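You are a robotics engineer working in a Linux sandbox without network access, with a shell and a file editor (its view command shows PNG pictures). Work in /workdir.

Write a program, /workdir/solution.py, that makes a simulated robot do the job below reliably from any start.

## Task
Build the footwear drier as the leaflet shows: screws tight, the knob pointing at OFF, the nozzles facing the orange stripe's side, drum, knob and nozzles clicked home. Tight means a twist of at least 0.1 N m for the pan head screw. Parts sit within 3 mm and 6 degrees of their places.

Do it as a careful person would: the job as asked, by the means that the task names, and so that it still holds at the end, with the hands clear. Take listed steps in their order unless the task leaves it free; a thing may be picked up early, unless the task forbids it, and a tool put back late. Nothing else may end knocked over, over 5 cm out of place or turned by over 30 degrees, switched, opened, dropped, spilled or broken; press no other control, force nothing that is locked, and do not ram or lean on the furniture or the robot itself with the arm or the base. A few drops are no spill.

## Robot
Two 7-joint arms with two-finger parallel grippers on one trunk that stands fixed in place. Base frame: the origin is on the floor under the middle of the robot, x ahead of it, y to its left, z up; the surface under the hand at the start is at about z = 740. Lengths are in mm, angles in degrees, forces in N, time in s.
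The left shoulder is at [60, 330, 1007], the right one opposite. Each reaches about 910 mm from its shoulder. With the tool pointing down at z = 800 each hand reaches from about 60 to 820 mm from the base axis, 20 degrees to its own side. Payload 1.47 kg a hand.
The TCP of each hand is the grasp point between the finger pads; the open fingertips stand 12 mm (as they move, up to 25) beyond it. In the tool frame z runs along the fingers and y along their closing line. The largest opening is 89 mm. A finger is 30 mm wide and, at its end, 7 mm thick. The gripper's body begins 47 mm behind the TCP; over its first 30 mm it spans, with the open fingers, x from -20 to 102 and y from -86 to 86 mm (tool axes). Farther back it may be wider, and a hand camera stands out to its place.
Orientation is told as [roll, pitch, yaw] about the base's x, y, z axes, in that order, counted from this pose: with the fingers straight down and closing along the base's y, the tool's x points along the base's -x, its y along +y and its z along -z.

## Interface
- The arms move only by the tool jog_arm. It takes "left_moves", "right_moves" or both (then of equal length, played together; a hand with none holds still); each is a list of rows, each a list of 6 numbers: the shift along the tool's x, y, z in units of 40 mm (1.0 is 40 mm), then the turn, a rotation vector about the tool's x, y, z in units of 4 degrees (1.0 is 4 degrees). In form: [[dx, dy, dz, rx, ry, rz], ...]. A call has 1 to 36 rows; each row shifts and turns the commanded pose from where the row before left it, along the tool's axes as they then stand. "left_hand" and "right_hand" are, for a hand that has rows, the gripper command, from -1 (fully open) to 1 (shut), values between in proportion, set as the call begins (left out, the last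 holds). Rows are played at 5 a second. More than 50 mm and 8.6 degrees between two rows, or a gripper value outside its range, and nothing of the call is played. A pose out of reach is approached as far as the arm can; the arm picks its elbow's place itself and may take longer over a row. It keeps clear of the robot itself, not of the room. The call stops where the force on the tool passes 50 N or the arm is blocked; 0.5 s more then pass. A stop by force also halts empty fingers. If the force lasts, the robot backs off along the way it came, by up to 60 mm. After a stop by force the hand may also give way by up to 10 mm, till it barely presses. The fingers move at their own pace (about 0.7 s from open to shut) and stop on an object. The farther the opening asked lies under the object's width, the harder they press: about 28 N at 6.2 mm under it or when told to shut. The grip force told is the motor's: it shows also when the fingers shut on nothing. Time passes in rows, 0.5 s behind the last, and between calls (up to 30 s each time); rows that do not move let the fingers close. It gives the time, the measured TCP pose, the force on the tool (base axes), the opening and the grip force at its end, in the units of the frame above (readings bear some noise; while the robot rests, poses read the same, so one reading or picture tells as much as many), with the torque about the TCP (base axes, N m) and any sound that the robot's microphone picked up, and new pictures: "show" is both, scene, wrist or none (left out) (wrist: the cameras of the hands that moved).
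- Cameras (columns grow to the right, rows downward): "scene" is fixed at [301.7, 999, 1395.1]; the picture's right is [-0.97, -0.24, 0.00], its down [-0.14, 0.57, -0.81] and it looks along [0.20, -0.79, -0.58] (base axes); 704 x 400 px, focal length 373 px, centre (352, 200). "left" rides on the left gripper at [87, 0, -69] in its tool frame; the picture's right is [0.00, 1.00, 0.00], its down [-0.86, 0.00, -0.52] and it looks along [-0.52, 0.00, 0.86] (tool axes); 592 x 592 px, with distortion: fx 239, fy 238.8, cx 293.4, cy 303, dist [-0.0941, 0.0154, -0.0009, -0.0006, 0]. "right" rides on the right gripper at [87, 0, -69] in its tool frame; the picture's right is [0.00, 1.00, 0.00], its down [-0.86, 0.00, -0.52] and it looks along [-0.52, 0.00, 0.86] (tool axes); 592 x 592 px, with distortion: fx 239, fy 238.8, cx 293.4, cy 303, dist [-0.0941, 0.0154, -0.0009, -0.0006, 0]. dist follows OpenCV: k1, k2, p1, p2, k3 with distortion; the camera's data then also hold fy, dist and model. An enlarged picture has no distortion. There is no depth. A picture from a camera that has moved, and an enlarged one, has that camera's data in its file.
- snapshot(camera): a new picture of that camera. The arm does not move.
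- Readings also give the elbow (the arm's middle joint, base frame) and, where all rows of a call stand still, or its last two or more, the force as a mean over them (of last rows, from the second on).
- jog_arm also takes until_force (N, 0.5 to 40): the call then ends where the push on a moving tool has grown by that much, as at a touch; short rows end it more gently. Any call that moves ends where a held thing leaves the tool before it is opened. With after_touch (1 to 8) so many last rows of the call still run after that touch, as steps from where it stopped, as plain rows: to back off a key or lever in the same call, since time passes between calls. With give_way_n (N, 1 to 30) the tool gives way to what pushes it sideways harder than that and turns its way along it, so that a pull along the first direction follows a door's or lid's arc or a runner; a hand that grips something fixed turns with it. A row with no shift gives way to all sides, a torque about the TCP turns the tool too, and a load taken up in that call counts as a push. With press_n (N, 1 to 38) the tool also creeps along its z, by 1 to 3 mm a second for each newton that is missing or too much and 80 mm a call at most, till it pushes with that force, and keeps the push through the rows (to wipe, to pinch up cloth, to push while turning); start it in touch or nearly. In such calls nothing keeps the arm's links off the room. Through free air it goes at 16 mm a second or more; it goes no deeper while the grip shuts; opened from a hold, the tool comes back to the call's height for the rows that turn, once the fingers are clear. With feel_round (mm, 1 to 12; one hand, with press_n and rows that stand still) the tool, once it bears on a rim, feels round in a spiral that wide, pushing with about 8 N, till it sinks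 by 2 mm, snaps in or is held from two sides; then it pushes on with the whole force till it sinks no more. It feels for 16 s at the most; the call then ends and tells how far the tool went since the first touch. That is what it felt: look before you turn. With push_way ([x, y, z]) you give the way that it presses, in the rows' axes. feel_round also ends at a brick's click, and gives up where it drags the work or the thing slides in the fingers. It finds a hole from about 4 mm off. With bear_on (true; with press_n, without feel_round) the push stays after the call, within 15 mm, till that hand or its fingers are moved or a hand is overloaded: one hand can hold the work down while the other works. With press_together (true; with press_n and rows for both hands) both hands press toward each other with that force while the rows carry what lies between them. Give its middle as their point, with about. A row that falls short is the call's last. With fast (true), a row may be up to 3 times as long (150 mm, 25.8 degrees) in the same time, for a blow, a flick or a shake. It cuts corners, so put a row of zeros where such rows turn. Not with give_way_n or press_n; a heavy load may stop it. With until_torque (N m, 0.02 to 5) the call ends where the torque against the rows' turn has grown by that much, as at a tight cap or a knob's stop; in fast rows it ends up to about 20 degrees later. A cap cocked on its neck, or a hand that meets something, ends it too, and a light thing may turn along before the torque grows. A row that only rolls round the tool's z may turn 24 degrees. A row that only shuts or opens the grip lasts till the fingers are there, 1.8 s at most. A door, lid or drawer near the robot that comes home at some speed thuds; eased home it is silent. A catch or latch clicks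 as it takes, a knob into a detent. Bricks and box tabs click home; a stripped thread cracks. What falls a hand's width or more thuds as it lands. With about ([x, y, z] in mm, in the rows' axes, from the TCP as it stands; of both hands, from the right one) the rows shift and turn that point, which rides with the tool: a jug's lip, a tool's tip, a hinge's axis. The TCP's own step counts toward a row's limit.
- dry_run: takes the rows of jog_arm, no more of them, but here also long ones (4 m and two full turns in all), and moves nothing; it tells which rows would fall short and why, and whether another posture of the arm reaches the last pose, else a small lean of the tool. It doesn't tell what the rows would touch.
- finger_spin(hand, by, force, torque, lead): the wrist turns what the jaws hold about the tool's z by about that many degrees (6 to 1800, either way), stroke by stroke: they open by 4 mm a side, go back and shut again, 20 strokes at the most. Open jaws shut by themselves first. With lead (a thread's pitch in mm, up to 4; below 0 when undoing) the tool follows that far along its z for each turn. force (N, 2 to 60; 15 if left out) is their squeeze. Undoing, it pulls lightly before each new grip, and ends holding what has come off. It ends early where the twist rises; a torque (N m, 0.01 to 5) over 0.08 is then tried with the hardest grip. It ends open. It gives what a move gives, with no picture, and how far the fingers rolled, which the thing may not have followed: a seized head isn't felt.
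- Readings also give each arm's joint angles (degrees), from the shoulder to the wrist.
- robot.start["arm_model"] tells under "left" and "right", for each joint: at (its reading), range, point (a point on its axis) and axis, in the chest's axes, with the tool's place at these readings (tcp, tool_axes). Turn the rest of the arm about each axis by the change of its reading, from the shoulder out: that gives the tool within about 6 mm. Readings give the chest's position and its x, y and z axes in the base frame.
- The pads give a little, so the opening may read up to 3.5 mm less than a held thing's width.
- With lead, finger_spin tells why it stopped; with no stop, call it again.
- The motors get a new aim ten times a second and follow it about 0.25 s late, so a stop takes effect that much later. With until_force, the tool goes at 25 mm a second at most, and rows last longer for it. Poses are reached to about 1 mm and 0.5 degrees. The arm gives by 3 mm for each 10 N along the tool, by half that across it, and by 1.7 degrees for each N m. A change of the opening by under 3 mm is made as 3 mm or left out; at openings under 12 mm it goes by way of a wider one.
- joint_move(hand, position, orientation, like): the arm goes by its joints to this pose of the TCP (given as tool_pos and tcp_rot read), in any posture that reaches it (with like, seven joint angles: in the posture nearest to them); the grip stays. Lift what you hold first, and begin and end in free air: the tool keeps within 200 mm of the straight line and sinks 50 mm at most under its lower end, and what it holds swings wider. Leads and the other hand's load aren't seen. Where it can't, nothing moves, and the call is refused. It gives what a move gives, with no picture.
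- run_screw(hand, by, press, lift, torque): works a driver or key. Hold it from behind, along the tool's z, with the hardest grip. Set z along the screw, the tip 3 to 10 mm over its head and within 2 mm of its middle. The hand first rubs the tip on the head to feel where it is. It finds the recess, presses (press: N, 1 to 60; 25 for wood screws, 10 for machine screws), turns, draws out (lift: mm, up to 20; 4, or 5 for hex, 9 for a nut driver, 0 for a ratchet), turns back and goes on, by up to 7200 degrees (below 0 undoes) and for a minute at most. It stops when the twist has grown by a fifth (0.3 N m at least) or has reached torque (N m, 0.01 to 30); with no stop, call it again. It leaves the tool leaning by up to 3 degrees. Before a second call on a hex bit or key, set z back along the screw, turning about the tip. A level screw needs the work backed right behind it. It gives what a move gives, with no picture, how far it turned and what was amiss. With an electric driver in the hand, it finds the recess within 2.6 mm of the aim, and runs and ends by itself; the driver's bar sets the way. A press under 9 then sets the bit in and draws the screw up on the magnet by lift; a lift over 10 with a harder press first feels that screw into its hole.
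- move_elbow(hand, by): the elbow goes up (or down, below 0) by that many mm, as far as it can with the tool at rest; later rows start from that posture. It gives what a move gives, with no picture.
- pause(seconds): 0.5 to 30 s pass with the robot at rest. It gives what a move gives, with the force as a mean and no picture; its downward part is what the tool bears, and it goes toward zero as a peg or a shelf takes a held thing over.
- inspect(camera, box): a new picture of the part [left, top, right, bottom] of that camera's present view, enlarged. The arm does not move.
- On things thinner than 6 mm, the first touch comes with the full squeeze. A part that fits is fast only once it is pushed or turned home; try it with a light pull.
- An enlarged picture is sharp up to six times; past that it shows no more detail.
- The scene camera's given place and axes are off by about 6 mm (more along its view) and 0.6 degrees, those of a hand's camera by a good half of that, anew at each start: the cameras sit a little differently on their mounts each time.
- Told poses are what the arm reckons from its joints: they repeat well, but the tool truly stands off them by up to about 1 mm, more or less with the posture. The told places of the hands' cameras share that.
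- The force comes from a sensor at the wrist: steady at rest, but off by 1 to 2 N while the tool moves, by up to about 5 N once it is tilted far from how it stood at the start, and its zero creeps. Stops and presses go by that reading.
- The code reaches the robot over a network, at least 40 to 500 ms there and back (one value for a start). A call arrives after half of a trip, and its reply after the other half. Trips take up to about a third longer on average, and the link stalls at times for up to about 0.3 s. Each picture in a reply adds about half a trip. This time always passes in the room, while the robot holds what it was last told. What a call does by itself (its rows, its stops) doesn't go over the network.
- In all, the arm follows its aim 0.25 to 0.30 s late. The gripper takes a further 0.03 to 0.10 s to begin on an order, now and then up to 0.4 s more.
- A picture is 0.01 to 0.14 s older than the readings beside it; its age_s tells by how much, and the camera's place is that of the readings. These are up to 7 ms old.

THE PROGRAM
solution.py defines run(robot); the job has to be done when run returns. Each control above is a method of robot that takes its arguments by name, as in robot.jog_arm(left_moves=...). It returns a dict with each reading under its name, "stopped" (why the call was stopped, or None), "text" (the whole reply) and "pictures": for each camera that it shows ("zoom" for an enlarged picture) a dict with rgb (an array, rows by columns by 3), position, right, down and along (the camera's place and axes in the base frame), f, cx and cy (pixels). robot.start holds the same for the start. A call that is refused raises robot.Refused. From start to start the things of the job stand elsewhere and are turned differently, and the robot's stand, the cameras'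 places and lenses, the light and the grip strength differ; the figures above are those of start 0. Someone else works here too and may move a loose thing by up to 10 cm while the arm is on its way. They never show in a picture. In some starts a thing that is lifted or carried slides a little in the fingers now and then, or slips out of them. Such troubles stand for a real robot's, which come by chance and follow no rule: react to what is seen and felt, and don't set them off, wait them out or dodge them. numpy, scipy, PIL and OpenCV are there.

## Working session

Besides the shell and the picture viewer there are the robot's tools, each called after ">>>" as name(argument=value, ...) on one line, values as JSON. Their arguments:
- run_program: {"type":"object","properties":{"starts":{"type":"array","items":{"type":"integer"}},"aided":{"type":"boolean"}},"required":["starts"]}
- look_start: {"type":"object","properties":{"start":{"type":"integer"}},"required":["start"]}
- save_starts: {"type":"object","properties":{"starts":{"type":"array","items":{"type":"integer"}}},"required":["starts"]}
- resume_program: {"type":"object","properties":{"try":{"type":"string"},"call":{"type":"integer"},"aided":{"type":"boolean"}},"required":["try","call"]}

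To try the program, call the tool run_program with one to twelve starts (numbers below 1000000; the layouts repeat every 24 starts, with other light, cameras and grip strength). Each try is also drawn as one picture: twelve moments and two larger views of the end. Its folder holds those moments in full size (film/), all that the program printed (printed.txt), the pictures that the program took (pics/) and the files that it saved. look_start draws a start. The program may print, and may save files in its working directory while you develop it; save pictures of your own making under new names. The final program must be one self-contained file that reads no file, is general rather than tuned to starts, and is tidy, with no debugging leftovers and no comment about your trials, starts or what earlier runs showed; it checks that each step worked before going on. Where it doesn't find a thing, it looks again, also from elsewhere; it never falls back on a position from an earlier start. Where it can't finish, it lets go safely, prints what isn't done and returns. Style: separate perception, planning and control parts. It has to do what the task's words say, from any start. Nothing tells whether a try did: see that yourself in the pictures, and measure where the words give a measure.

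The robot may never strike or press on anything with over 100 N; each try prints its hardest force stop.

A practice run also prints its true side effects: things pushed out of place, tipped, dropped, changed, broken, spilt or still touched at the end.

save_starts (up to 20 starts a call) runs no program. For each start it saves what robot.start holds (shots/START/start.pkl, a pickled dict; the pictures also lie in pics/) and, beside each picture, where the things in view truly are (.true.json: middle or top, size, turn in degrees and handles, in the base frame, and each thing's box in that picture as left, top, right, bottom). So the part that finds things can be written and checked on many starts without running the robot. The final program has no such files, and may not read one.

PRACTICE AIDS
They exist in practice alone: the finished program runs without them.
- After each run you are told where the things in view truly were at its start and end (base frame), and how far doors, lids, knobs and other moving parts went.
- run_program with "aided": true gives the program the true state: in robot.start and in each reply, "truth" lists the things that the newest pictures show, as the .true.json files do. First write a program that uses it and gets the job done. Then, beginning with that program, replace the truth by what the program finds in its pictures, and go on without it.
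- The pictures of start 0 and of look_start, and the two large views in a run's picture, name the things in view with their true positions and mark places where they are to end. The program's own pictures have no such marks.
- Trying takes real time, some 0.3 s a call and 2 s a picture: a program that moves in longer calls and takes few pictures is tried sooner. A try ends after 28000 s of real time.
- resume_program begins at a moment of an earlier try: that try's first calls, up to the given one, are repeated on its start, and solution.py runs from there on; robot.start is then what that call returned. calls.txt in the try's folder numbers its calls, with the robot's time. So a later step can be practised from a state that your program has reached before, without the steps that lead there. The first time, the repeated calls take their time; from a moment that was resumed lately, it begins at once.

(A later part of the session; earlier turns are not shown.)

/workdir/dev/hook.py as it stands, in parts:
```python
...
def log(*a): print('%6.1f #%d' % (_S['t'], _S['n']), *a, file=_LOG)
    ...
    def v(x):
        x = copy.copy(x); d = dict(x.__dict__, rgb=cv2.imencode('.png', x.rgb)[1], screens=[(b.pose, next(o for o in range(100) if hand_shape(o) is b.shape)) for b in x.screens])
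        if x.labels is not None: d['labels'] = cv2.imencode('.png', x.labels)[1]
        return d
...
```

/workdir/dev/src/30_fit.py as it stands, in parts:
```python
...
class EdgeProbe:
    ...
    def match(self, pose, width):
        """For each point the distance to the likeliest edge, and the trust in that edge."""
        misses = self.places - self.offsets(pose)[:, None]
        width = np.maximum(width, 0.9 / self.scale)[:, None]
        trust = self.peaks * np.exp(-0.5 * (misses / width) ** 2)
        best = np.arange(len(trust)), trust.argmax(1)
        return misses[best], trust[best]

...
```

```bash
cd /workdir && ls -la --time-style=full-iso runs/028_start0 | head -12; ls --time-style=full-iso -l runs/028_start0/d | sed -n '2p;$p'; du -sh runs/028_start0; df -h /workdir | tail -1; sed -n '/STEP 16/,$p' runs/028_start0/log.txt | grep -v '^ *[0-9.]* #[0-9]*    \. ' | grep -v refit | cut -c1-150; sed -n '/STEP 11/,/STEP 13/p' runs/028_start0/log.txt | grep 'run_' | cut -c1-260; grep -n -i "force on\|50 N" runs/028_start0/log.txt | cut -c1-200
```

```text
total 1528
drwxr-xr-x  5 agent agent    4096 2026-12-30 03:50:43.418344980 +0000 .
drwxr-xr-x 64 agent agent    4096 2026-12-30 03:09:12.578253942 +0000 ..
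-rw-r--r--  1 agent agent   20942 1970-01-01 00:00:00.000000000 +0000 calls.txt
drwxr-xr-x  2 agent agent    4096 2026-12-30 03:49:57.050343285 +0000 d
drwxr-xr-x  2 agent agent    4096 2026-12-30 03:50:43.146344970 +0000 film
-rw-r--r--  1 agent agent 1311062 1970-01-01 00:00:00.000000000 +0000 film.png
-rw-r--r--  1 agent agent   51973 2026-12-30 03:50:02.138343471 +0000 log.txt
drwxr-xr-x  2 agent agent   20480 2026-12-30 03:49:57.006021958 +0000 pics
-rw-r--r--  1 agent agent      29 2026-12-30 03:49:57.194343290 +0000 printed.txt
-rw-r--r--  1 agent agent  121709 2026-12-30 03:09:12.583924837 +0000 solution.py
-rw-r--r-- 1 agent agent    1864 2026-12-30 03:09:15.760009628 +0000 0000_step0.pkl
-rw-r--r-- 1 agent agent  844668 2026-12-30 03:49:57.054765406 +0000 1026_measure.pkl
182M	runs/028_start0
/dev/vda        252G  3.4G   78G   5% /
1421.9 #651 STEP 16 install long pipe cpu 69 rss 341
1421.9 #651  plan ok 
1421.9 #651 GRASP long pipe r c0.9 w26 lean 22/22 tw -43/4 [718.0, -160.0, 893.0]->[553.0, 155.0, 941.0] FINAL
1438.8 #660   locate long pipe 0.62 at [719.0, -160.0, 830.0] d[-0.3, 0.1, 0.2, -0.0, -0.0, 0.0] ERR[-1.0, -0.3, 0.4] tilt 0/0 
1444.5 #663   grasped True o 25.2 
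1451.1 #668   held long pipe [0.72, 0.74] d[0.3, -0.1, 0.0, 0.4, 0.1, 0.0] ERR[-0.2, -1.9, 0.7] tilt 0/0 
1451.1 #668  insert: tool z at place 941.4 entry 24.0 loose 0.0 idle 0.7
1469.8 #678   measure long pipe [0.66, 0.72, 0.76] d[-0.4, 0.3, 0.7, -0.2, -0.1, 0.0] ERR[0.1, -0.4, 0.9] tilt 0/0 
1469.8 #678 STEP 17 install long pipe cpu 71 rss 341
1469.8 #678  plan ok 
1469.8 #678 GRASP long pipe r c2.2 w26 lean 33/33 tw 81/-8 [721.0, -226.0, 893.0]->[551.0, 293.0, 941.0] FINAL
1477.6 #683   locate long pipe 0.58 at [721.0, -226.0, 830.0] d[-0.1, -1.7, 0.2, 0.0, -0.0, 0.0] ERR[-0.6, -2.1, 0.4] tilt 0/0 
1483.3 #686   grasped True o 25.6 
1495.3 #692   held long pipe [0.73, 0.74] d[-0.2, 0.3, 0.1, -0.4, 0.1, 0.0] ERR[-0.0, -0.7, 0.9] tilt 0/0 
1495.3 #692  insert: tool z at place 941.8 entry 24.0 loose 0.0 idle 0.9
1515.0 #702   measure long pipe [0.56, 0.7, 0.75] d[0.4, -0.4, 0.7, 0.1, -0.2, 0.0] ERR[0.1, -0.6, 1.9] tilt 0/0 
1515.0 #702 STEP 18 install short pipe cpu 72 rss 341
1515.0 #702  plan ok 
1515.0 #702 GRASP short pipe l c1.1 w26 lean 11/11 tw 58/-66 [478.0, 195.0, 832.0]->[656.0, 161.0, 891.0] FINAL
1535.4 #711   locate short pipe 0.70 at [479.0, 194.0, 791.0] d[-0.1, -1.0, 0.2, 0.0, -0.0, 0.0] ERR[-0.5, -0.5, 0.5] tilt 0/0 
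1541.3 #714   grasped True o 25.6 
1550.0 #719   held short pipe [0.77, 0.77] d[-0.2, -0.3, -0.0, 0.3, 0.2, 0.0] ERR[-0.6, 0.9, 0.4] tilt 0/0 
1550.0 #719  insert: tool z at place 890.3 entry 24.0 loose 0.0 idle -1.1
1568.9 #729   measure short pipe [0.71, 0.71, 0.83] d[-0.8, -1.0, 1.6, -0.1, -0.2, -0.0] ERR[-0.5, -0.1, 2.1] tilt 0/0 
1568.9 #729 STEP 19 install short pipe cpu 74 rss 341
1568.9 #729  plan ok 
1568.9 #729 GRASP short pipe r c2.5 w26 lean 0/0 tw 0/-4 [700.0, -347.0, 823.0]->[476.0, -184.0, 823.0] 
1585.6 #736   locate short pipe 0.76 at [699.0, -348.0, 791.0] d[-0.3, -0.4, 0.3, -0.0, -0.0, -0.0] ERR[-0.6, -0.8, 0.9] tilt 0/0 
1591.8 #739   grasped True o 25.6 
1597.6 #744   held short pipe [0.7, 0.71] d[-0.0, -0.1, 0.2, 0.2, 0.3, -0.0] ERR[-0.4, -0.2, 1.5] tilt 0/0 
1607.8 #750  plan ok 
1607.8 #750 GRASP short pipe l c0.6 w26 lean 11/11 tw 7/-81 [476.0, -184.0, 823.0]->[651.0, 301.0, 881.0] FINAL
1625.3 #759   locate short pipe 0.74 at [475.0, -183.0, 790.0] d[-1.4, 1.4, 0.2, 0.0, -0.0, 0.0] ERR[-1.4, 0.4, 0.2] tilt 0/0 
1631.1 #762   grasped True o 25.6 
1642.1 #769   held short pipe [0.74, 0.77] d[-0.1, -0.1, 0.1, -0.4, 0.3, 0.0] ERR[-0.3, 0.6, -0.1] tilt 0/1 
1642.1 #769  insert: tool z at place 880.0 entry 24.0 loose 0.0 idle -1.2
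1660.8 #779   measure short pipe [0.66, 0.75, 0.85] d[0.1, -0.6, 2.1, 0.0, -0.2, -0.0] ERR[-0.4, 0.1, 2.2] tilt 0/0 
1660.8 #779 STEP 20 snap_on nozzle cpu 79 rss 341
1660.8 #779  plan ok 
1660.8 #779 GRASP nozzle l c1.6 w33 lean 0/0 tw -93/5 [640.0, -51.0, 778.0]->[650.0, 300.0, 926.0] FINAL
1670.6 #786   locate nozzle 0.77 at [636.0, -56.0, 764.0] d[0.9, 1.0, 0.1, -0.0, -0.0, -0.4]  
1677.1 #789   grasped True o 32.8 
1685.9 #794   held nozzle [0.75, 0.8] d[-0.1, -0.3, 0.3, -0.3, -0.0, -0.1]  
1685.9 #794  insert: tool z at place 921.7 entry 14.0 loose 4.8 idle -0.8
1708.1 #807   measure nozzle [0.72, 0.71, 0.0, 0.77] d[-0.2, -0.6, 0.1, 0.1, -0.2, -0.2]  
1708.1 #807  click nozzle
1728.0 #820   measure nozzle [0.71, 0.71, 0.0, 0.75] d[-0.6, 0.4, 0.8, -0.2, -0.4, -0.0]  
1728.0 #820 STEP 21 snap_on nozzle cpu 80 rss 341
1728.0 #820  plan ok [7s]
1728.0 #820 GRASP nozzle r c11.1 w53 lean 34/56 tw -19/-141 [536.0, -41.0, 771.0]->[503.0, -18.0, 772.0] 
1752.4 #830   locate nozzle 0.73 at [530.0, -47.0, 756.0] d[0.5, -0.6, 0.4, -0.1, -0.0, 0.0]  
1758.9 #833   grasped True o 51.9 
1769.2 #839   held nozzle [0.77, 0.78] d[-0.3, 1.1, -0.1, 0.2, -1.3, 0.2]  
1778.9 #845  plan ok 
1778.9 #845 GRASP nozzle l c0.6 w33 lean 0/0 tw 69/18 [502.0, -36.0, 777.0]->[656.0, 160.0, 926.0] FINAL
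1799.8 #857   locate nozzle 0.76 at [507.0, -34.0, 764.0] d[-1.4, -1.8, 0.1, -0.0, 0.0, 0.9]  
1805.7 #860   grasped True o 32.8 
1812.3 #865   held nozzle [0.69, 0.81] d[1.0, -0.2, 1.4, -0.5, 0.3, 0.6]  
1812.3 #865  insert: tool z at place 919.2 entry 14.0 loose 4.8 idle -1.4
1832.7 #876   measure nozzle [0.72, 0.66, 0.0, 0.78] d[0.1, -0.2, 0.7, -0.4, -0.1, -0.1]  
1832.7 #876 STEP 22 snap_on nozzle cpu 89 rss 341
1832.7 #876  plan ok [7s]
1832.7 #876 GRASP nozzle r c10.6 w53 lean 4/4 tw 83/0 [618.0, -166.0, 771.0]->[532.0, -91.0, 771.0] 
1855.8 #885   locate nozzle 0.72 at [616.0, -171.0, 756.0] d[0.9, -1.9, 0.0, 0.3, 0.0, 0.0]  
1862.3 #888   grasped True o 51.9 
1868.4 #893   held nozzle [0.67, 0.69] d[-0.1, -0.4, 0.2, 0.1, -1.6, 0.3]  
1879.0 #899  plan ok [7s]
1879.0 #899 GRASP nozzle l c7.1 w53 lean 45/44 tw 117/58 [526.0, -93.0, 777.0]->[559.0, 318.0, 975.0] FINAL
1906.2 #910   locate nozzle 0.80 at [528.0, -89.0, 756.0] d[-0.4, -0.6, -0.0, -0.1, -0.0, 0.0]  
1912.9 #913   grasped True o 51.9 
1924.2 #919   held nozzle [0.81, 0.82] d[0.1, -0.1, 0.0, -0.5, -0.3, 0.4]  
1924.2 #919  insert: tool z at place 972.9 entry 14.0 loose 4.8 idle -1.7
1946.3 #932   measure nozzle [0.71, 0.69, 0.83, 0.72] d[-0.1, 0.2, -0.0, 0.4, 1.2, -2.4]  
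1946.3 #932  click nozzle
1973.2 #946   measure nozzle [0.73, 0.72, 0.5, 0.62] d[0.5, 3.2, 2.6, -0.5, -0.6, 3.6]  
1982.0 #952   measure nozzle [0.67, 0.71, 0.0, 0.51] d[-0.9, -1.4, 3.3, -0.9, -3.1, 4.2]  
1990.2 #957   measure nozzle [0.64, 0.69, 0.8, 0.6] d[-2.3, -1.5, 1.5, -1.5, -3.3, 3.2]  
1990.2 #957 STEP 23 snap_on nozzle cpu 106 rss 341
1990.2 #957  plan ok [8s]
1990.2 #957 GRASP nozzle r c10.0 w53 lean 34/56 tw 52/-140 [610.0, -280.0, 771.0]->[531.0, -31.0, 772.0] 
2017.0 #966   locate nozzle 0.77 at [619.0, -284.0, 757.0] d[1.1, -0.6, 0.5, 0.6, 0.0, -0.0]  
2023.7 #969   grasped True o 51.9 
2040.7 #977   held nozzle [0.75, 0.77] d[-0.0, 0.5, 0.0, -0.1, -1.8, -0.1]  
2051.2 #983  plan ok 
2051.2 #983 GRASP nozzle l c0.6 w33 lean 0/0 tw 83/21 [535.0, -49.0, 777.0]->[557.0, 156.0, 987.0] FINAL
2071.0 #993   locate nozzle 0.74 at [538.0, -46.0, 764.0] d[-1.7, -1.8, 0.2, -0.0, 0.0, 0.9]  
2077.4 #996   grasped True o 32.8 
2083.8 #1001   held nozzle [0.74, 0.79] d[-0.0, -0.2, 0.3, -0.7, 0.1, 0.2]  
2083.8 #1001  insert: tool z at place 982.9 entry 14.0 loose 4.8 idle -1.6
2104.1 #1012   measure nozzle [0.69, 0.7, 0.71, 0.71] d[0.1, 0.3, -1.4, -1.2, 0.2, -0.4]  
2104.1 #1012  click nozzle
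2125.4 #1026   measure nozzle [0.65, 0.69, 0.53, 0.69] d[1.5, 1.0, 0.5, 1.4, 0.1, -0.3]  
2133.8 #1030 END cpu 117 rss 341
 892.1 #478    . l run_ by=3.6e+03 [604.8, 133.6, 986.5] F [-0.6, 0.4, -1.7] o 33.2   908.0
 946.0 #479    . l run_ by=3.6e+03 [606.3, 132.6, 983.4] F [-0.5, 0.0, -1.4] o 33.2   1090.0
 957.4 #480    . l run_ by=3.6e+03 [607.3, 132.5, 978.1] F [-0.3, -0.1, 0.2] o 33.2 the twist has grown  205.0
1074.5 #524    . l run_ by=3.6e+03 [596.8, 322.8, 987.0] F [-0.4, 0.2, -1.4] o 33.2   594.0
1128.2 #525    . l run_ by=3.6e+03 [597.9, 324.1, 985.2] F [-0.7, 0.4, -1.4] o 33.2   970.0
1179.2 #526    . l run_ by=3.6e+03 [598.3, 323.4, 983.5] F [-0.8, 0.2, -1.7] o 33.2   971.0
1188.5 #527    . l run_ by=3.6e+03 [599.0, 322.9, 978.3] F [-0.5, 0.2, -0.3] o 33.2 the force on the tool passed its limit at 50 N (the readings are from after the stop); the commanded pose is now the measured one  55.0
1280.7 #566    . l run_ by=3.6e+03 [599.0, 323.0, 977.9] F [-0.6, 0.4, 0.2] o 33.2 the twist has grown  227.0
21: 186.5 #94    . r jog_ until=3 [494.4, -389.5, 784.7] F [-0.3, 0.3, -0.4] o 22.0 stopped in row 8 (right hand): the force on the tool changed by as much as was asked; the commanded pose now lies on
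28: 220.9 #114    . r jog_ until=3 [476.8, -248.5, 773.0] F [-0.4, 0.2, 0.1] o 35.1 stopped in row 9 (right hand): the force on the tool changed by as much as was asked; the commanded pose now lies on
36: 263.1 #138    . l jog_ until=3 [625.7, 646.1, 770.3] F [0.3, 0.2, 0.2] o 32.1 stopped in row 10 (left hand): the force on the tool changed by as much as was asked; the commanded pose now lies on t
61: 338.9 #184    . l jog_ until=4 [596.5, 231.6, 793.0] F [-0.7, -0.2, -1.3] o 35.6 stopped in row 14 (left hand): the force on the tool changed by as much as was asked; the commanded pose now lies o
76: 377.0 #209    . l jog_ until=4 [592.8, 227.1, 802.7] F [-0.3, -0.1, -0.2] o 51.7 stopped in row 14 (left hand): the force on the tool changed by as much as was asked; the commanded pose now lies o
83: 395.8 #222    . l jog_ until=3 [591.3, 226.7, 812.7] F [-0.3, -0.3, 0.3] o 0.0 stopped in row 8 (left hand): the force on the tool changed by as much as was asked; the commanded pose now lies on t
113: 487.6 #275    . r jog_ until=3 [476.7, -188.6, 778.4] F [-0.7, -0.9, 0.1] o 50.0 stopped in row 10 (right hand): the force on the tool changed by as much as was asked; the commanded pose now lies
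124: 532.8 #300    . l jog_ until=4 [601.5, 289.8, 791.7] F [-0.1, 0.4, 0.2] o 50.0 stopped in row 20 (left hand): the force on the tool changed by as much as was asked; the commanded pose now lies on
138: 571.1 #324    . l jog_ until=4 [553.7, 224.8, 805.4] F [-0.7, 0.3, 0.2] o 69.6 stopped in row 12 (left hand): the force on the tool changed by as much as was asked; the commanded pose now lies on
153: 609.3 #349    . l jog_ until=4 [651.8, 230.1, 796.2] F [-0.7, 0.3, -0.4] o 40.0 stopped in row 14 (left hand): the force on the tool changed by as much as was asked; the commanded pose now lies o
167: 646.0 #372    . l jog_ until=4 [560.2, 213.9, 828.3] F [-0.1, 1.4, -1.8] o 37.9 stopped in row 15 (left hand): the force on the tool changed by as much as was asked; the commanded pose now lies o
177: 677.3 #391    . l jog_ until=3 [449.3, 604.4, 766.7] F [-1.6, -0.2, -0.1] o 18.3 stopped in row 9 (left hand): the force on the tool changed by as much as was asked; the commanded pose now lies o
203: 755.6 #432    . l jog_ until=3 [630.5, 521.7, 766.2] F [-0.6, 0.1, 0.4] o 10.8 stopped in row 12 (left hand): the force on the tool changed by as much as was asked; the commanded pose now lies on
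209: 782.9 #445    . l jog_ until=3 [635.4, 496.5, 766.4] F [0.1, 0.9, 0.9] o 19.6 stopped in row 11 (left hand): the force on the tool changed by as much as was asked; the commanded pose now lies on 
243: 990.7 #499    . l jog_ until=4 [496.5, 534.3, 931.2] F [-1.0, 0.4, 0.0] o 33.2 stopped in row 30 (left hand): the force on the tool changed by as much as was asked; the commanded pose now lies on
260:1188.5 #527    . l run_ by=3.6e+03 [599.0, 322.9, 978.3] F [-0.5, 0.2, -0.3] o 33.2 the force on the tool passed its limit at 50 N (the readings are from after the stop); the commanded pose is now
293:1306.5 #580    . l jog_ until=4 [497.2, 532.5, 931.2] F [-0.9, 0.5, -0.1] o 32.8 stopped in row 30 (left hand): the force on the tool changed by as much as was asked; the commanded pose now lies o
308:1344.4 #603    . l jog_ until=4 [557.0, 226.2, 842.1] F [0.9, -1.6, -1.1] o 29.3 stopped in row 13 (left hand): the force on the tool changed by as much as was asked; the commanded pose now lies o
325:1386.9 #628    . l jog_ until=4 [649.2, 229.6, 838.2] F [-1.0, 0.4, 0.1] o 30.8 stopped in row 14 (left hand): the force on the tool changed by as much as was asked; the commanded pose now lies on
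333:1408.3 #642    . l jog_ until=3 [650.5, 229.1, 842.1] F [-1.1, 0.1, 0.2] o 0.0 stopped in row 8 (left hand): the force on the tool changed by as much as was asked; the commanded pose now lies on t
350:1459.2 #670    . r jog_ until=4 [556.7, 154.1, 941.4] F [-1.1, -0.3, 1.3] o 25.2 stopped in row 27 (right hand): the force on the tool changed by as much as was asked; the commanded pose now lies 
382:1558.0 #721    . l jog_ until=4 [656.4, 162.6, 890.5] F [-1.8, -1.8, -1.1] o 25.6 stopped in row 27 (left hand): the force on the tool changed by as much as was asked; the commanded pose now lies 
396:1603.8 #747    . r jog_ until=3 [475.6, -184.1, 824.4] F [-1.3, 0.0, 0.9] o 25.6 stopped in row 8 (right hand): the force on the tool changed by as much as was asked; the commanded pose now lies o
424:1692.6 #797    . l jog_ until=4 [650.5, 299.4, 932.3] F [-1.7, -0.5, -1.0] o 32.8 stopped in row 16 (left hand): the force on the tool changed by as much as was asked; the commanded pose now lies 
433:1715.7 #812    . l jog_ until=3 [650.3, 299.5, 959.0] F [-1.3, -0.4, -0.4] o 0.0 stopped in row 9 (left hand): the force on the tool changed by as much as was asked; the commanded pose now lies on
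450:1775.2 #842    . r jog_ until=3 [502.9, -18.5, 772.1] F [-1.1, -0.4, 0.1] o 51.9 stopped in row 8 (right hand): the force on the tool changed by as much as was asked; the commanded pose now lies o
462:1817.9 #867    . l jog_ until=4 [654.0, 159.5, 930.3] F [-1.3, -0.4, -0.8] o 32.8 stopped in row 15 (left hand): the force on the tool changed by as much as was asked; the commanded pose now lies 
478:1875.0 #896    . r jog_ until=3 [531.6, -91.0, 770.8] F [-1.2, -0.3, 0.6] o 51.9 stopped in row 9 (right hand): the force on the tool changed by as much as was asked; the commanded pose now lies o
491:1929.5 #921    . l jog_ until=4 [560.3, 314.3, 984.5] F [-1.4, -0.4, -0.8] o 51.9 stopped in row 15 (left hand): the force on the tool changed by as much as was asked; the commanded pose now lies 
500:1959.2 #937    . l jog_ until=3 [552.0, 292.9, 1019.9] F [-1.1, -0.4, -0.9] o 0.0 stopped in row 10 (left hand): the force on the tool changed by as much as was asked; the commanded pose now lies 
503:1966.9 #940    . l jog_ press=31 [554.7, 294.0, 1014.4] F [-1.1, -0.4, 0.0] o 0.0 stopped in row 5 (left hand): the force on the tool passed its limit at 50 N (the readings are from after the stop
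528:2047.4 #980    . r jog_ until=3 [530.2, -31.4, 771.5] F [-0.2, -0.2, 0.8] o 51.9 stopped in row 10 (right hand): the force on the tool changed by as much as was asked; the commanded pose now lies 
540:2089.5 #1003    . l jog_ until=4 [554.2, 155.2, 992.5] F [-1.0, -0.4, -0.9] o 32.8 stopped in row 17 (left hand): the force on the tool changed by as much as was asked; the commanded pose now lies
549:2112.1 #1017    . l jog_ until=3 [554.6, 153.6, 1019.6] F [-1.2, -0.4, -0.8] o 0.0 stopped in row 10 (left hand): the force on the tool changed by as much as was asked; the commanded pose now lies
```

```bash
cd /workdir && sed -n '/STEP 7/,$p' runs/028_start2/log.txt | cut -c1-160 | head -90; grep -n TROUBLE runs/028_start2/log.txt
```

```text
 517.2 #266 STEP 7 install timer cpu 43 rss 346
 517.2 #266  plan ok 
 517.2 #266 GRASP timer l c1.0 w40 lean 0/0 tw -4/13 [555.0, 552.0, 780.0]->[641.0, 350.0, 788.0] FINAL
 528.9 #274   locate timer 0.56 at [554.0, 551.0, 758.0] d[-0.9, -1.0, -0.0, -0.0, 0.0, 0.1] ERR[-1.3, -1.3, 0.2] tilt 0/0 
 535.0 #276    . l jog_ until=8 [554.1, 550.3, 779.5] F [0.2, 0.0, -0.1] o 54.3   
 536.9 #277   grasped True o 40.0 
 543.3 #282   held timer [0.69, 0.7] d[0.1, -0.1, 0.1, -0.1, -0.4, 0.1] ERR[-1.5, -1.2, -0.5] tilt 0/0 
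 543.3 #282     refit case 0.52 d[0.2, -0.2, 0.1, -0.0, -0.0, 0.1] ERR[-0.6, -0.7, 0.6] tilt 0/0 yaw+0 
 543.3 #282  insert: tool z at place 787.8 entry 9.0 loose 0.0 idle -0.9
 549.2 #284    . l jog_ until=4 [641.8, 350.5, 795.9] F [-0.3, 0.2, 0.0] o 40.0 stopped in row 13 (left hand): the force on the tool changed by as much as was a
 552.5 #285    . l jog_ press=6 [640.4, 350.3, 787.6] F [0.2, 0.2, 5.3] o 40.0   
 555.3 #286    . l jog_ press=1.5 [639.6, 350.1, 787.6] F [1.1, -0.3, 0.6] o 40.0   
 561.7 #292     refit case 0.51 d[-0.3, 0.1, -0.3, -0.0, -0.0, 0.0] ERR[-0.9, -0.5, 0.4] tilt 0/0 yaw+0 
 561.7 #292   measure timer [0.51, 0.74] d[0.4, 0.2, 2.2, 1.2, -0.2, 0.0] ERR[-0.0, -0.5, 2.8] tilt 1/0 
 561.7 #292 STEP 8 install plate cpu 44 rss 346
 561.7 #292  plan ok 
 561.7 #292 GRASP plate l c1.8 w38 lean 0/0 tw 64/105 [643.0, 608.0, 769.0]->[549.0, 334.0, 821.0] FINAL
 571.8 #298   locate plate 0.71 at [688.0, 598.0, 748.0] d[1.1, -1.1, 0.6, -0.0, 0.0, -0.0] ERR[0.8, -1.1, 0.2] tilt 0/0 yaw+0 
 577.5 #300    . l jog_ until=8 [643.9, 607.4, 768.5] F [0.0, -0.2, -0.4] o 52.1   
 579.6 #301   grasped True o 38.1 
 586.4 #305   held plate [0.74, 0.74] d[0.2, 0.1, 0.0, 0.0, -0.0, 0.1] ERR[-0.0, -1.4, -0.0] tilt 0/0 yaw+0 
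 586.4 #305     refit case 0.99 d[0.6, -2.2, 0.1, -0.0, -0.0, -0.2] ERR[-0.3, -2.7, 0.5] tilt 0/0 yaw+0 
 586.4 #305  insert: tool z at place 821.7 entry 7.0 loose 0.0 idle -2.6
 592.4 #307    . l jog_ until=4 [549.9, 333.1, 822.0] F [-0.1, 0.1, 0.2] o 38.1   
 595.7 #308    . l jog_ press=6 [549.9, 333.1, 822.0] F [-1.1, 0.5, 5.7] o 38.1   
 598.7 #309    . l jog_ press=1.5 [549.9, 333.0, 822.2] F [0.3, 0.3, 0.0] o 38.1   
 604.5 #315     refit case 0.63 d[0.8, 1.3, -0.3, -0.0, -0.0, 0.3] ERR[0.5, -1.4, 0.2] tilt 0/0 yaw+0 
 604.5 #315   measure plate [0.63, 0.77] d[0.3, 0.8, 0.4, 0.1, 0.1, 0.2] ERR[-0.0, -1.0, 0.4] tilt 0/0 yaw+0 
 604.5 #315 STEP 9 install screw cpu 46 rss 346
 604.5 #315  plan ok 
 604.5 #315 GRASP screw l c13.6 w11 lean 5/0 tw -42/62 [507.0, 517.0, 768.0]->[668.0, 654.0, 768.0] 
 617.6 #321   locate screw 0.73 at [502.0, 522.0, 745.0] d[-0.4, 0.8, -0.0, -2.4, 1.1, -0.0] ERR[-0.7, 0.2, 0.5] tilt 79/79 
 623.5 #323    . l jog_ until=8 [506.2, 517.6, 770.3] F [0.5, -0.1, -0.1] o 18.4   
 626.4 #324    . l jog_ until=3 [506.2, 517.1, 766.4] F [0.3, 0.1, 0.3] o 18.4 stopped in row 10 (left hand): the force on the tool changed by as much as was as
 627.5 #325    . l jog_ until=8 [506.3, 517.3, 767.7] F [0.4, -0.1, 0.2] o 18.4   
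 629.0 #326   grasped True o 10.8 
 638.1 #331   held screw [0.76, 0.78] d[0.0, -0.2, 0.1, -0.0, 0.2, -0.0] ERR[0.1, -1.2, 0.9] tilt 79/79 
 643.1 #333    . l jog_ until=6 [668.6, 654.0, 771.4] F [0.7, 0.0, -0.1] o 10.8   
 646.3 #334    . l jog_ until=3 [668.7, 654.2, 768.6] F [0.6, -0.1, 0.7] o 10.8 stopped in row 11 (left hand): the force on the tool changed by as much as was a
 650.6 #337  plan ok 
 650.6 #337 GRASP screw l c7.4 w11 lean 56/22 tw 128/-47 [668.0, 630.0, 768.0]->[628.0, 226.0, 828.0] FINAL
 656.5 #339    . l move by=51 [669.0, 630.1, 838.1] F [0.5, 0.5, 1.3] o 19.7   
 659.0 #343   locate screw 0.64 at [670.0, 647.0, 745.0] d[1.7, -1.1, -0.0, 1.9, -0.0, -0.0] ERR[0.7, -2.6, 0.5] tilt 79/79 
 665.0 #345    . l jog_ until=8 [669.8, 629.4, 770.6] F [0.3, 0.5, 1.4] o 19.7   
 668.6 #346    . l jog_ until=3 [669.4, 629.4, 766.3] F [0.3, 0.9, 1.9] o 20.0 stopped in row 12 (left hand): the force on the tool changed by as much as was as
 669.7 #347    . l jog_ until=8 [669.7, 629.4, 767.6] F [0.7, 0.7, 1.0] o 19.7   
 671.0 #348   grasped True o 10.5 
 684.4 #351    . l move by=17.8 [627.0, 226.6, 868.2] F [0.6, 0.1, 0.1] o 10.5   
 687.1 #355   held screw [0.66, 0.67] d[0.6, 0.2, -0.1, -0.8, -0.2, -0.0] ERR[-0.3, -0.5, 2.2] tilt 0/5 
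 687.1 #355     refit case 0.63 d[-0.4, 1.9, -0.5, -0.0, 0.0, -0.3] ERR[0.1, 0.5, -0.3] tilt 0/0 yaw+0 
 687.1 #355     refit plate 0.74 d[-1.2, 1.7, 0.2, -0.0, 0.0, -0.3] ERR[-0.7, 1.4, -0.0] tilt 0/0 yaw+0 
 687.1 #355  insert: tool z at place 815.9 entry 16.0 loose 6.0 idle 0.7
 691.9 #357    . l jog_ until=3 [625.3, 227.8, 834.0] F [0.5, 0.2, 0.1] o 10.5   
 695.6 #358    . l jog_ until=2 [625.6, 227.3, 828.5] F [0.6, -0.3, 0.0] o 10.5   
 701.5 #364     refit case 0.44 d[2.6, -0.5, 1.1, -0.0, -0.0, -1.4] ERR[1.7, -0.0, 0.8] tilt 0/0 yaw+0 
 701.5 #364     refit plate 0.3 d[1.5, -1.2, 1.1, -0.0, -0.0, -0.5] ERR[-22.2, -6.8, -13.9] tilt 0/11 yaw+8 
 701.5 #364   measure screw [0.44, 0.3, 0.28] d[1.4, -1.3, 0.3, 1.2, -0.2, -0.0] ERR[-9.6, -5.5, -1.7] tilt 1/11 
 713.0 #369     refit case 0.41 d[-0.0, 0.2, -0.3, -0.0, -0.0, 0.1] ERR[1.7, 0.2, 0.5] tilt 0/0 yaw+0 
 713.0 #369     refit plate 0.26 d[-0.4, -0.2, -0.1, 0.0, 0.0, 0.1] ERR[-22.6, -7.0, -14.0] tilt 0/11 yaw+8 
 713.0 #369   measure screw [0.41, 0.26, 0.27] d[-0.7, -0.1, -1.9, -0.9, 0.2, 0.0] ERR[-10.9, -5.6, -2.8] tilt 0/11 
 726.5 #375     refit case 0.44 d[-0.9, 1.2, 0.2, -0.0, -0.0, 1.1] ERR[0.8, 1.3, 0.7] tilt 0/0 yaw+0 
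 726.5 #375     refit plate 0.26 d[-0.4, 0.5, 0.1, -0.0, -0.0, 0.3] ERR[-23.0, -6.5, -13.9] tilt 0/11 yaw+8 
 726.5 #375   measure screw [0.44, 0.26, 0.25] d[-0.3, 0.4, -1.1, -0.7, -0.4, 0.0] ERR[-10.7, -5.2, -2.1] tilt 0/11 
 726.5 #375 TROUBLE the screw is not in its seat
 726.5 #375 EXAMINE screw [621.0, 245.0, 800.0]
 740.7 #383   locate screw 0.24 at [621.0, 245.0, 800.0] d[0.0, 0.0, 0.0, 0.0, 0.0, -0.0] ERR[-10.7, -5.2, -2.1] tilt 0/11 
 751.1 #388   locate screw 0.35 at [621.0, 245.0, 800.0] d[0.0, 0.0, 0.0, 0.0, 0.0, -0.0] ERR[-10.7, -5.2, -2.1] tilt 0/11 
 751.1 #388 SURVEY ((0, 0), 180)
 790.4 #406    . l move by=77.6 [400.6, 130.1, 1059.0] F [0.6, -0.1, 0.8] o 88.8   
 815.3 #419    . r move by=25.5 [399.5, -59.7, 1060.5] F [0.6, -0.1, -0.5] o 88.8   
 838.3 #435 discover; missing ['screw'] 
 838.3 #435 EXAMINE screw [419.0, 507.0, 752.0]
 852.6 #442   locate screw 0.40 at [419.0, 507.0, 752.0] d[0.0, 0.0, 0.0, -0.0, 0.0, -0.0] ERR[-155.0, -212.5, 5.4] tilt 0/79 
 863.2 #447   locate screw 0.35 at [419.0, 507.0, 752.0] d[0.0, 0.0, 0.0, -0.0, 0.0, -0.0] ERR[-155.0, -212.5, 5.4] tilt 0/79 
 863.2 #447 EXAMINE screw [738.0, 246.0, 746.0]
 874.4 #452   locate screw 0.34 at [738.0, 246.0, 746.0] d[0.0, 0.0, 0.0, 0.0, 0.0, -0.0] ERR[106.3, -1.7, -54.9] tilt 79/11 
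 882.9 #454    . l move by=59.8 [695.5, 173.2, 837.4] F [1.1, 0.4, 1.0] o 88.8   
 885.3 #458   locate screw 0.39 at [738.0, 246.0, 746.0] d[0.0, 0.0, 0.0, 0.0, 0.0, -0.0] ERR[106.3, -1.7, -54.9] tilt 79/11 
 885.3 #458 EXAMINE screw [417.0, 543.0, 827.0]
 900.5 #463   locate screw 0.34 at [417.0, 543.0, 827.0] d[0.0, 0.0, 0.0, 0.0, -0.0, 0.0] ERR[-158.0, -176.9, 81.1] tilt 28/79 
 910.0 #468   locate screw 0.41 at [417.0, 543.0, 827.0] d[0.0, 0.0, 0.0, 0.0, -0.0, 0.0] ERR[-158.0, -176.9, 81.1] tilt 28/79 
 910.0 #468 EXAMINE screw [628.0, 456.0, 811.0]
 922.4 #473   locate screw 0.41 at [628.0, 456.0, 811.0] d[0.0, 0.0, 0.0, -0.0, -0.0, -0.0] ERR[-3.8, 205.9, 8.6] tilt 0/11 
 932.9 #478   locate screw 0.25 at [628.0, 456.0, 811.0] d[0.0, 0.0, 0.0, -0.0, -0.0, -0.0] ERR[-3.8, 205.9, 8.6] tilt 0/11 
 932.9 #478 EXAMINE screw [598.0, -69.0, 744.0]
 946.2 #483   locate screw 0.50 at [559.0, -84.0, 837.0] d[-37.9, -14.7, 90.5, 0.2, -52.6, 0.0] ERR[-74.4, -334.6, 34.4] tilt 26/11 
 954.5 #486    . l move by=21.6 [495.8, -83.4, 873.0] F [0.4, 0.4, 0.8] o 88.8   
 956.9 #490   locate screw 0.40 at [559.0, -84.0, 837.0] d[0.0, 0.0, 0.0, 0.0, -0.0, 0.0] ERR[-16.4, -804.6, 90.4] tilt 26/79 
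 956.9 #490 EXAMINE screw [692.0, 229.0, 745.0]
 967.1 #495   locate screw 0.39 at [692.0, 229.0, 745.0] d[0.0, 0.0, 0.0, -0.0, 0.0, 0.0] ERR[62.8, -21.4, -55.9] tilt 79/11 
3:  50.5 #23 TROUBLE the left arm fell 2 mm short: out of reach
182: 726.5 #375 TROUBLE the screw is not in its seat
237:1228.5 #622 TROUBLE the left arm fell 2 mm short: out of reach
302:1696.3 #859 TROUBLE the plate is not where it was
```

```bash
cd /workdir && sed -n '355,368p' runs/028_start2/calls.txt | cut -c1-220; ls runs/028_start2/pics | wc -l; ls runs/028_start2/pics | grep png | sed -n '70,100p' | tr '\n' ' '; python3 - <<'E'
import os,re,glob,numpy as np
for r in ('runs/028_start0','runs/028_start2'):
    t={}
    for l in open(r+'/log.txt'):
        m=re.match(r' *([\d.]+) #(\d+)',l)
        if m: t[int(m[2])]=float(m[1])
    rows=[]
    for f in sorted(glob.glob(r+'/d/*step*')):
        n=int(os.path.basename(f)[:4]); rows.append((n,t[n],os.path.getmtime(f)))
    a=np.array(rows); a[:,2]-=a[0,2]; print(np.round(a).astype(int).tolist())
E
free -m; nproc
```

```text
355 688.1 s inspect
356 689.6 s jog_arm
357 691.9 s jog_arm
358 695.6 s jog_arm
359 697.4 s jog_arm
360 698.7 s jog_arm
361 700.1 s jog_arm
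362 701.5 s pause
363 701.9 s snapshot
364 702.6 s inspect
365 710.4 s jog_arm
366 711.6 s jog_arm
367 713.0 s pause
368 713.4 s snapshot
574
126_left.png 127_zoom.png 134_left.png 135_zoom.png 156_left.png 157_zoom.png 163_left.png 164_zoom.png 172_left.png 173_zoom.png 183_left.png 184_zoom.png 189_left.png 190_zoom.png 198_left.png 199_zoom.png 209_left.png 210_zoom.png 223_left.png 224_zoom.png 231_left.png 232_zoom.png 239_left.png 240_zoom.png 250_left.png 251_zoom.png 257_left.png 258_zoom.png 265_left.png 266_zoom.png 276_left.png [[0, 0, 0], [73, 143, 106], [166, 307, 238], [192, 350, 274], [231, 411, 337], [256, 451, 374], [308, 544, 450], [333, 585, 491], [357, 620, 524], [381, 658, 564], [408, 703, 606], [461, 804, 688], [489, 964, 910], [571, 1284, 1344], [588, 1317, 1377], [612, 1359, 1426], [651, 1422, 1511], [678, 1470, 1567], [702, 1515, 1624], [729, 1569, 1689], [779, 1661, 1791], [820, 1728, 1919], [876, 1833, 2059], [957, 1990, 2263]]
[[0, 0, 0], [102, 221, 151], [129, 268, 190], [153, 310, 225], [190, 373, 289], [215, 419, 327], [239, 464, 367], [266, 517, 412], [292, 562, 451], [315, 604, 507]]
               total        used        free      shared  buff/cache   available
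Mem:            3984         310        3729          13         137        3674
Swap:              0           0           0
2
```

```bash
cd /workdir && ls runs/028_start2/pics | grep png | awk -F_ '$1>300 && $1<380' | tr '\n' ' '; python3 - <<'E'
import cv2,numpy as np
d='runs/028_start2/pics/'
ims=[cv2.resize(cv2.imread(d+f),(500,500)) for f in ('314_left.png','354_left.png','355_zoom.png','363_left.png','364_zoom.png','368_left.png')]
cv2.imwrite('/tmp/v.png',np.vstack([np.hstack(ims[:3]),np.hstack(ims[3:])]))
E
```

```text
305_left.png 306_zoom.png 313_left.png 314_zoom.png 322_left.png 323_zoom.png 333_left.png 334_zoom.png 339_left.png 340_zoom.png 347_left.png 357_left.png 358_zoom.png 363_left.png 364_zoom.png 374_left.png 375_zoom.png [ WARN:0@0.009] global loadsave.cpp:275 findDecoder imread_('runs/028_start2/pics/314_left.png'): can't open/read file: check file path/integrity
Traceback (most recent call last):
  File "<stdin>", line 3, in <module>
cv2.error: OpenCV(4.12.0) /io/opencv/modules/imgproc/src/resize.cpp:4208: error: (-215:Assertion failed) !ssize.empty() in function 'resize'
```

View /tmp/v.png

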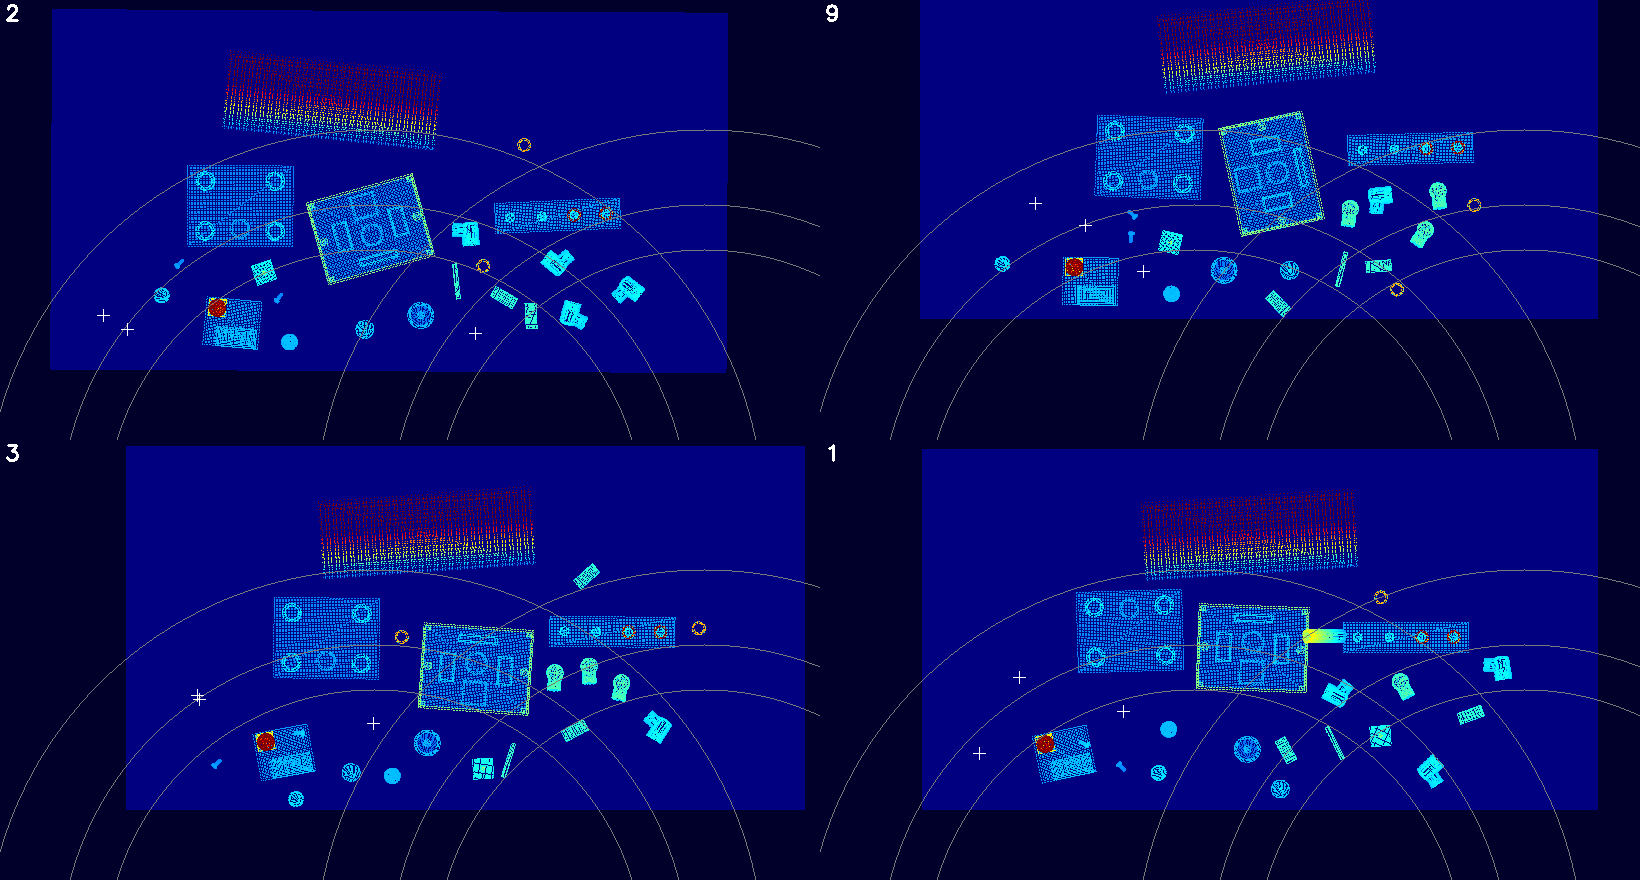

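```bash
cd /workdir && cat > /tmp/m.py <<'E'
import cv2,numpy as np,sys,glob
d=sys.argv[1]; S=430
ims=[]
for n in sys.argv[2:]:
    f=glob.glob('/workdir/runs/%s/pics/%s_*.png'%(d,n.zfill(3)))
    im=cv2.resize(cv2.imread(f[0]),(S,S),interpolation=cv2.INTER_AREA); cv2.putText(im,n,(5,20),0,.7,(0,0,255),2); ims.append(im)
c=3 if len(ims)>4 else (2 if len(ims)==4 else len(ims))
while len(ims)%c: ims.append(ims[0]*0)
cv2.imwrite('/tmp/v.png',np.vstack([np.hstack(ims[i:i+c]) for i in range(0,len(ims),c)]))
E
python3 /tmp/m.py 028_start2 313 347 357 358 363 364; sed -n '345,366p' runs/028_start2/calls.txt | tr '\n' ';'
```

```text
345 665.0 s jog_arm;346 668.6 s jog_arm;347 669.7 s jog_arm;348 671.0 s jog_arm;349 677.0 s jog_arm;350 683.0 s jog_arm;351 684.4 s move_elbow;352 685.7 s jog_arm;353 687.1 s pause;354 687.5 s snapshot;355 688.1 s inspect;356 689.6 s jog_arm;357 691.9 s jog_arm;358 695.6 s jog_arm;359 697.4 s jog_arm;360 698.7 s jog_arm;361 700.1 s jog_arm;362 701.5 s pause;363 701.9 s snapshot;364 702.6 s inspect;365 710.4 s jog_arm;366 711.6 s jog_arm;
```

View /tmp/v.png

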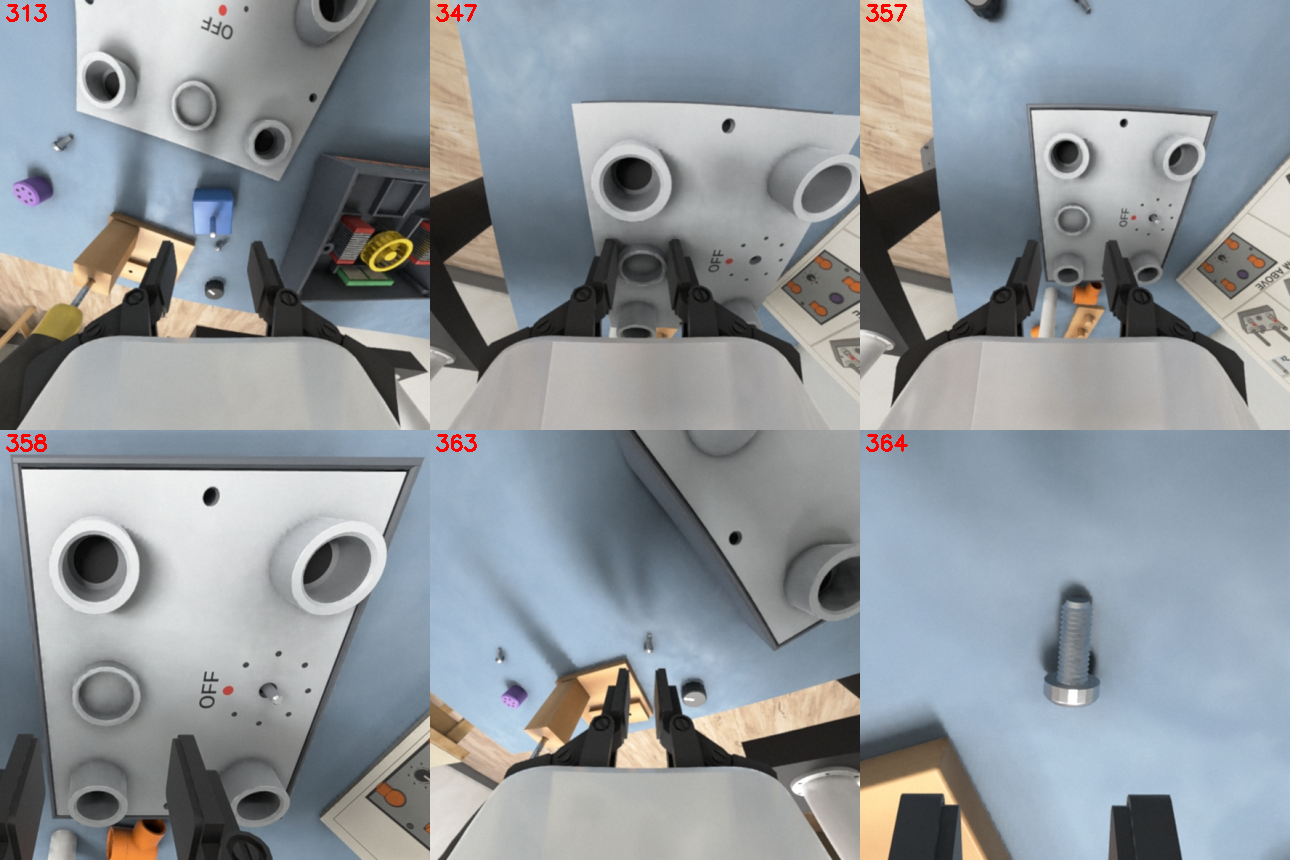

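```bash
cd /workdir && cat > dev/m.py <<'E'
"""montage of a run's pictures by call number: m.py 028_start2 354 355 (the picture at or before that call)"""
import cv2,numpy as np,sys,glob,os
d='/workdir/runs/'+sys.argv[1]; S=int(os.environ.get('S',400))
calls=[int(l.split()[0]) for l in open(d+'/calls.txt') if l.split()[-1] in('snapshot','inspect')]
pics=sorted((f for f in glob.glob(d+'/pics/*.png') if int(os.path.basename(f).split('_')[0])),key=lambda f:int(os.path.basename(f).split('_')[0]))
pics=pics[-len(calls):] if len(pics)>=len(calls) else pics
ims=[]
for n in sys.argv[2:]:
    i=max(k for k,c in enumerate(calls) if c<=int(n))
    im=cv2.resize(cv2.imread(pics[i]),(S,S),interpolation=cv2.INTER_AREA); cv2.putText(im,str(calls[i]),(5,20),0,.7,(0,0,255),2); ims.append(im)
c=3 if len(ims)>4 else (2 if len(ims)==4 else len(ims))
while len(ims)%c: ims.append(ims[0]*0)
cv2.imwrite('/tmp/v.png',np.vstack([np.hstack(ims[i:i+c]) for i in range(0,len(ims),c)]))
E
python3 dev/m.py 028_start2 354 355 363 364 368 374
```

```text
(no output)
```

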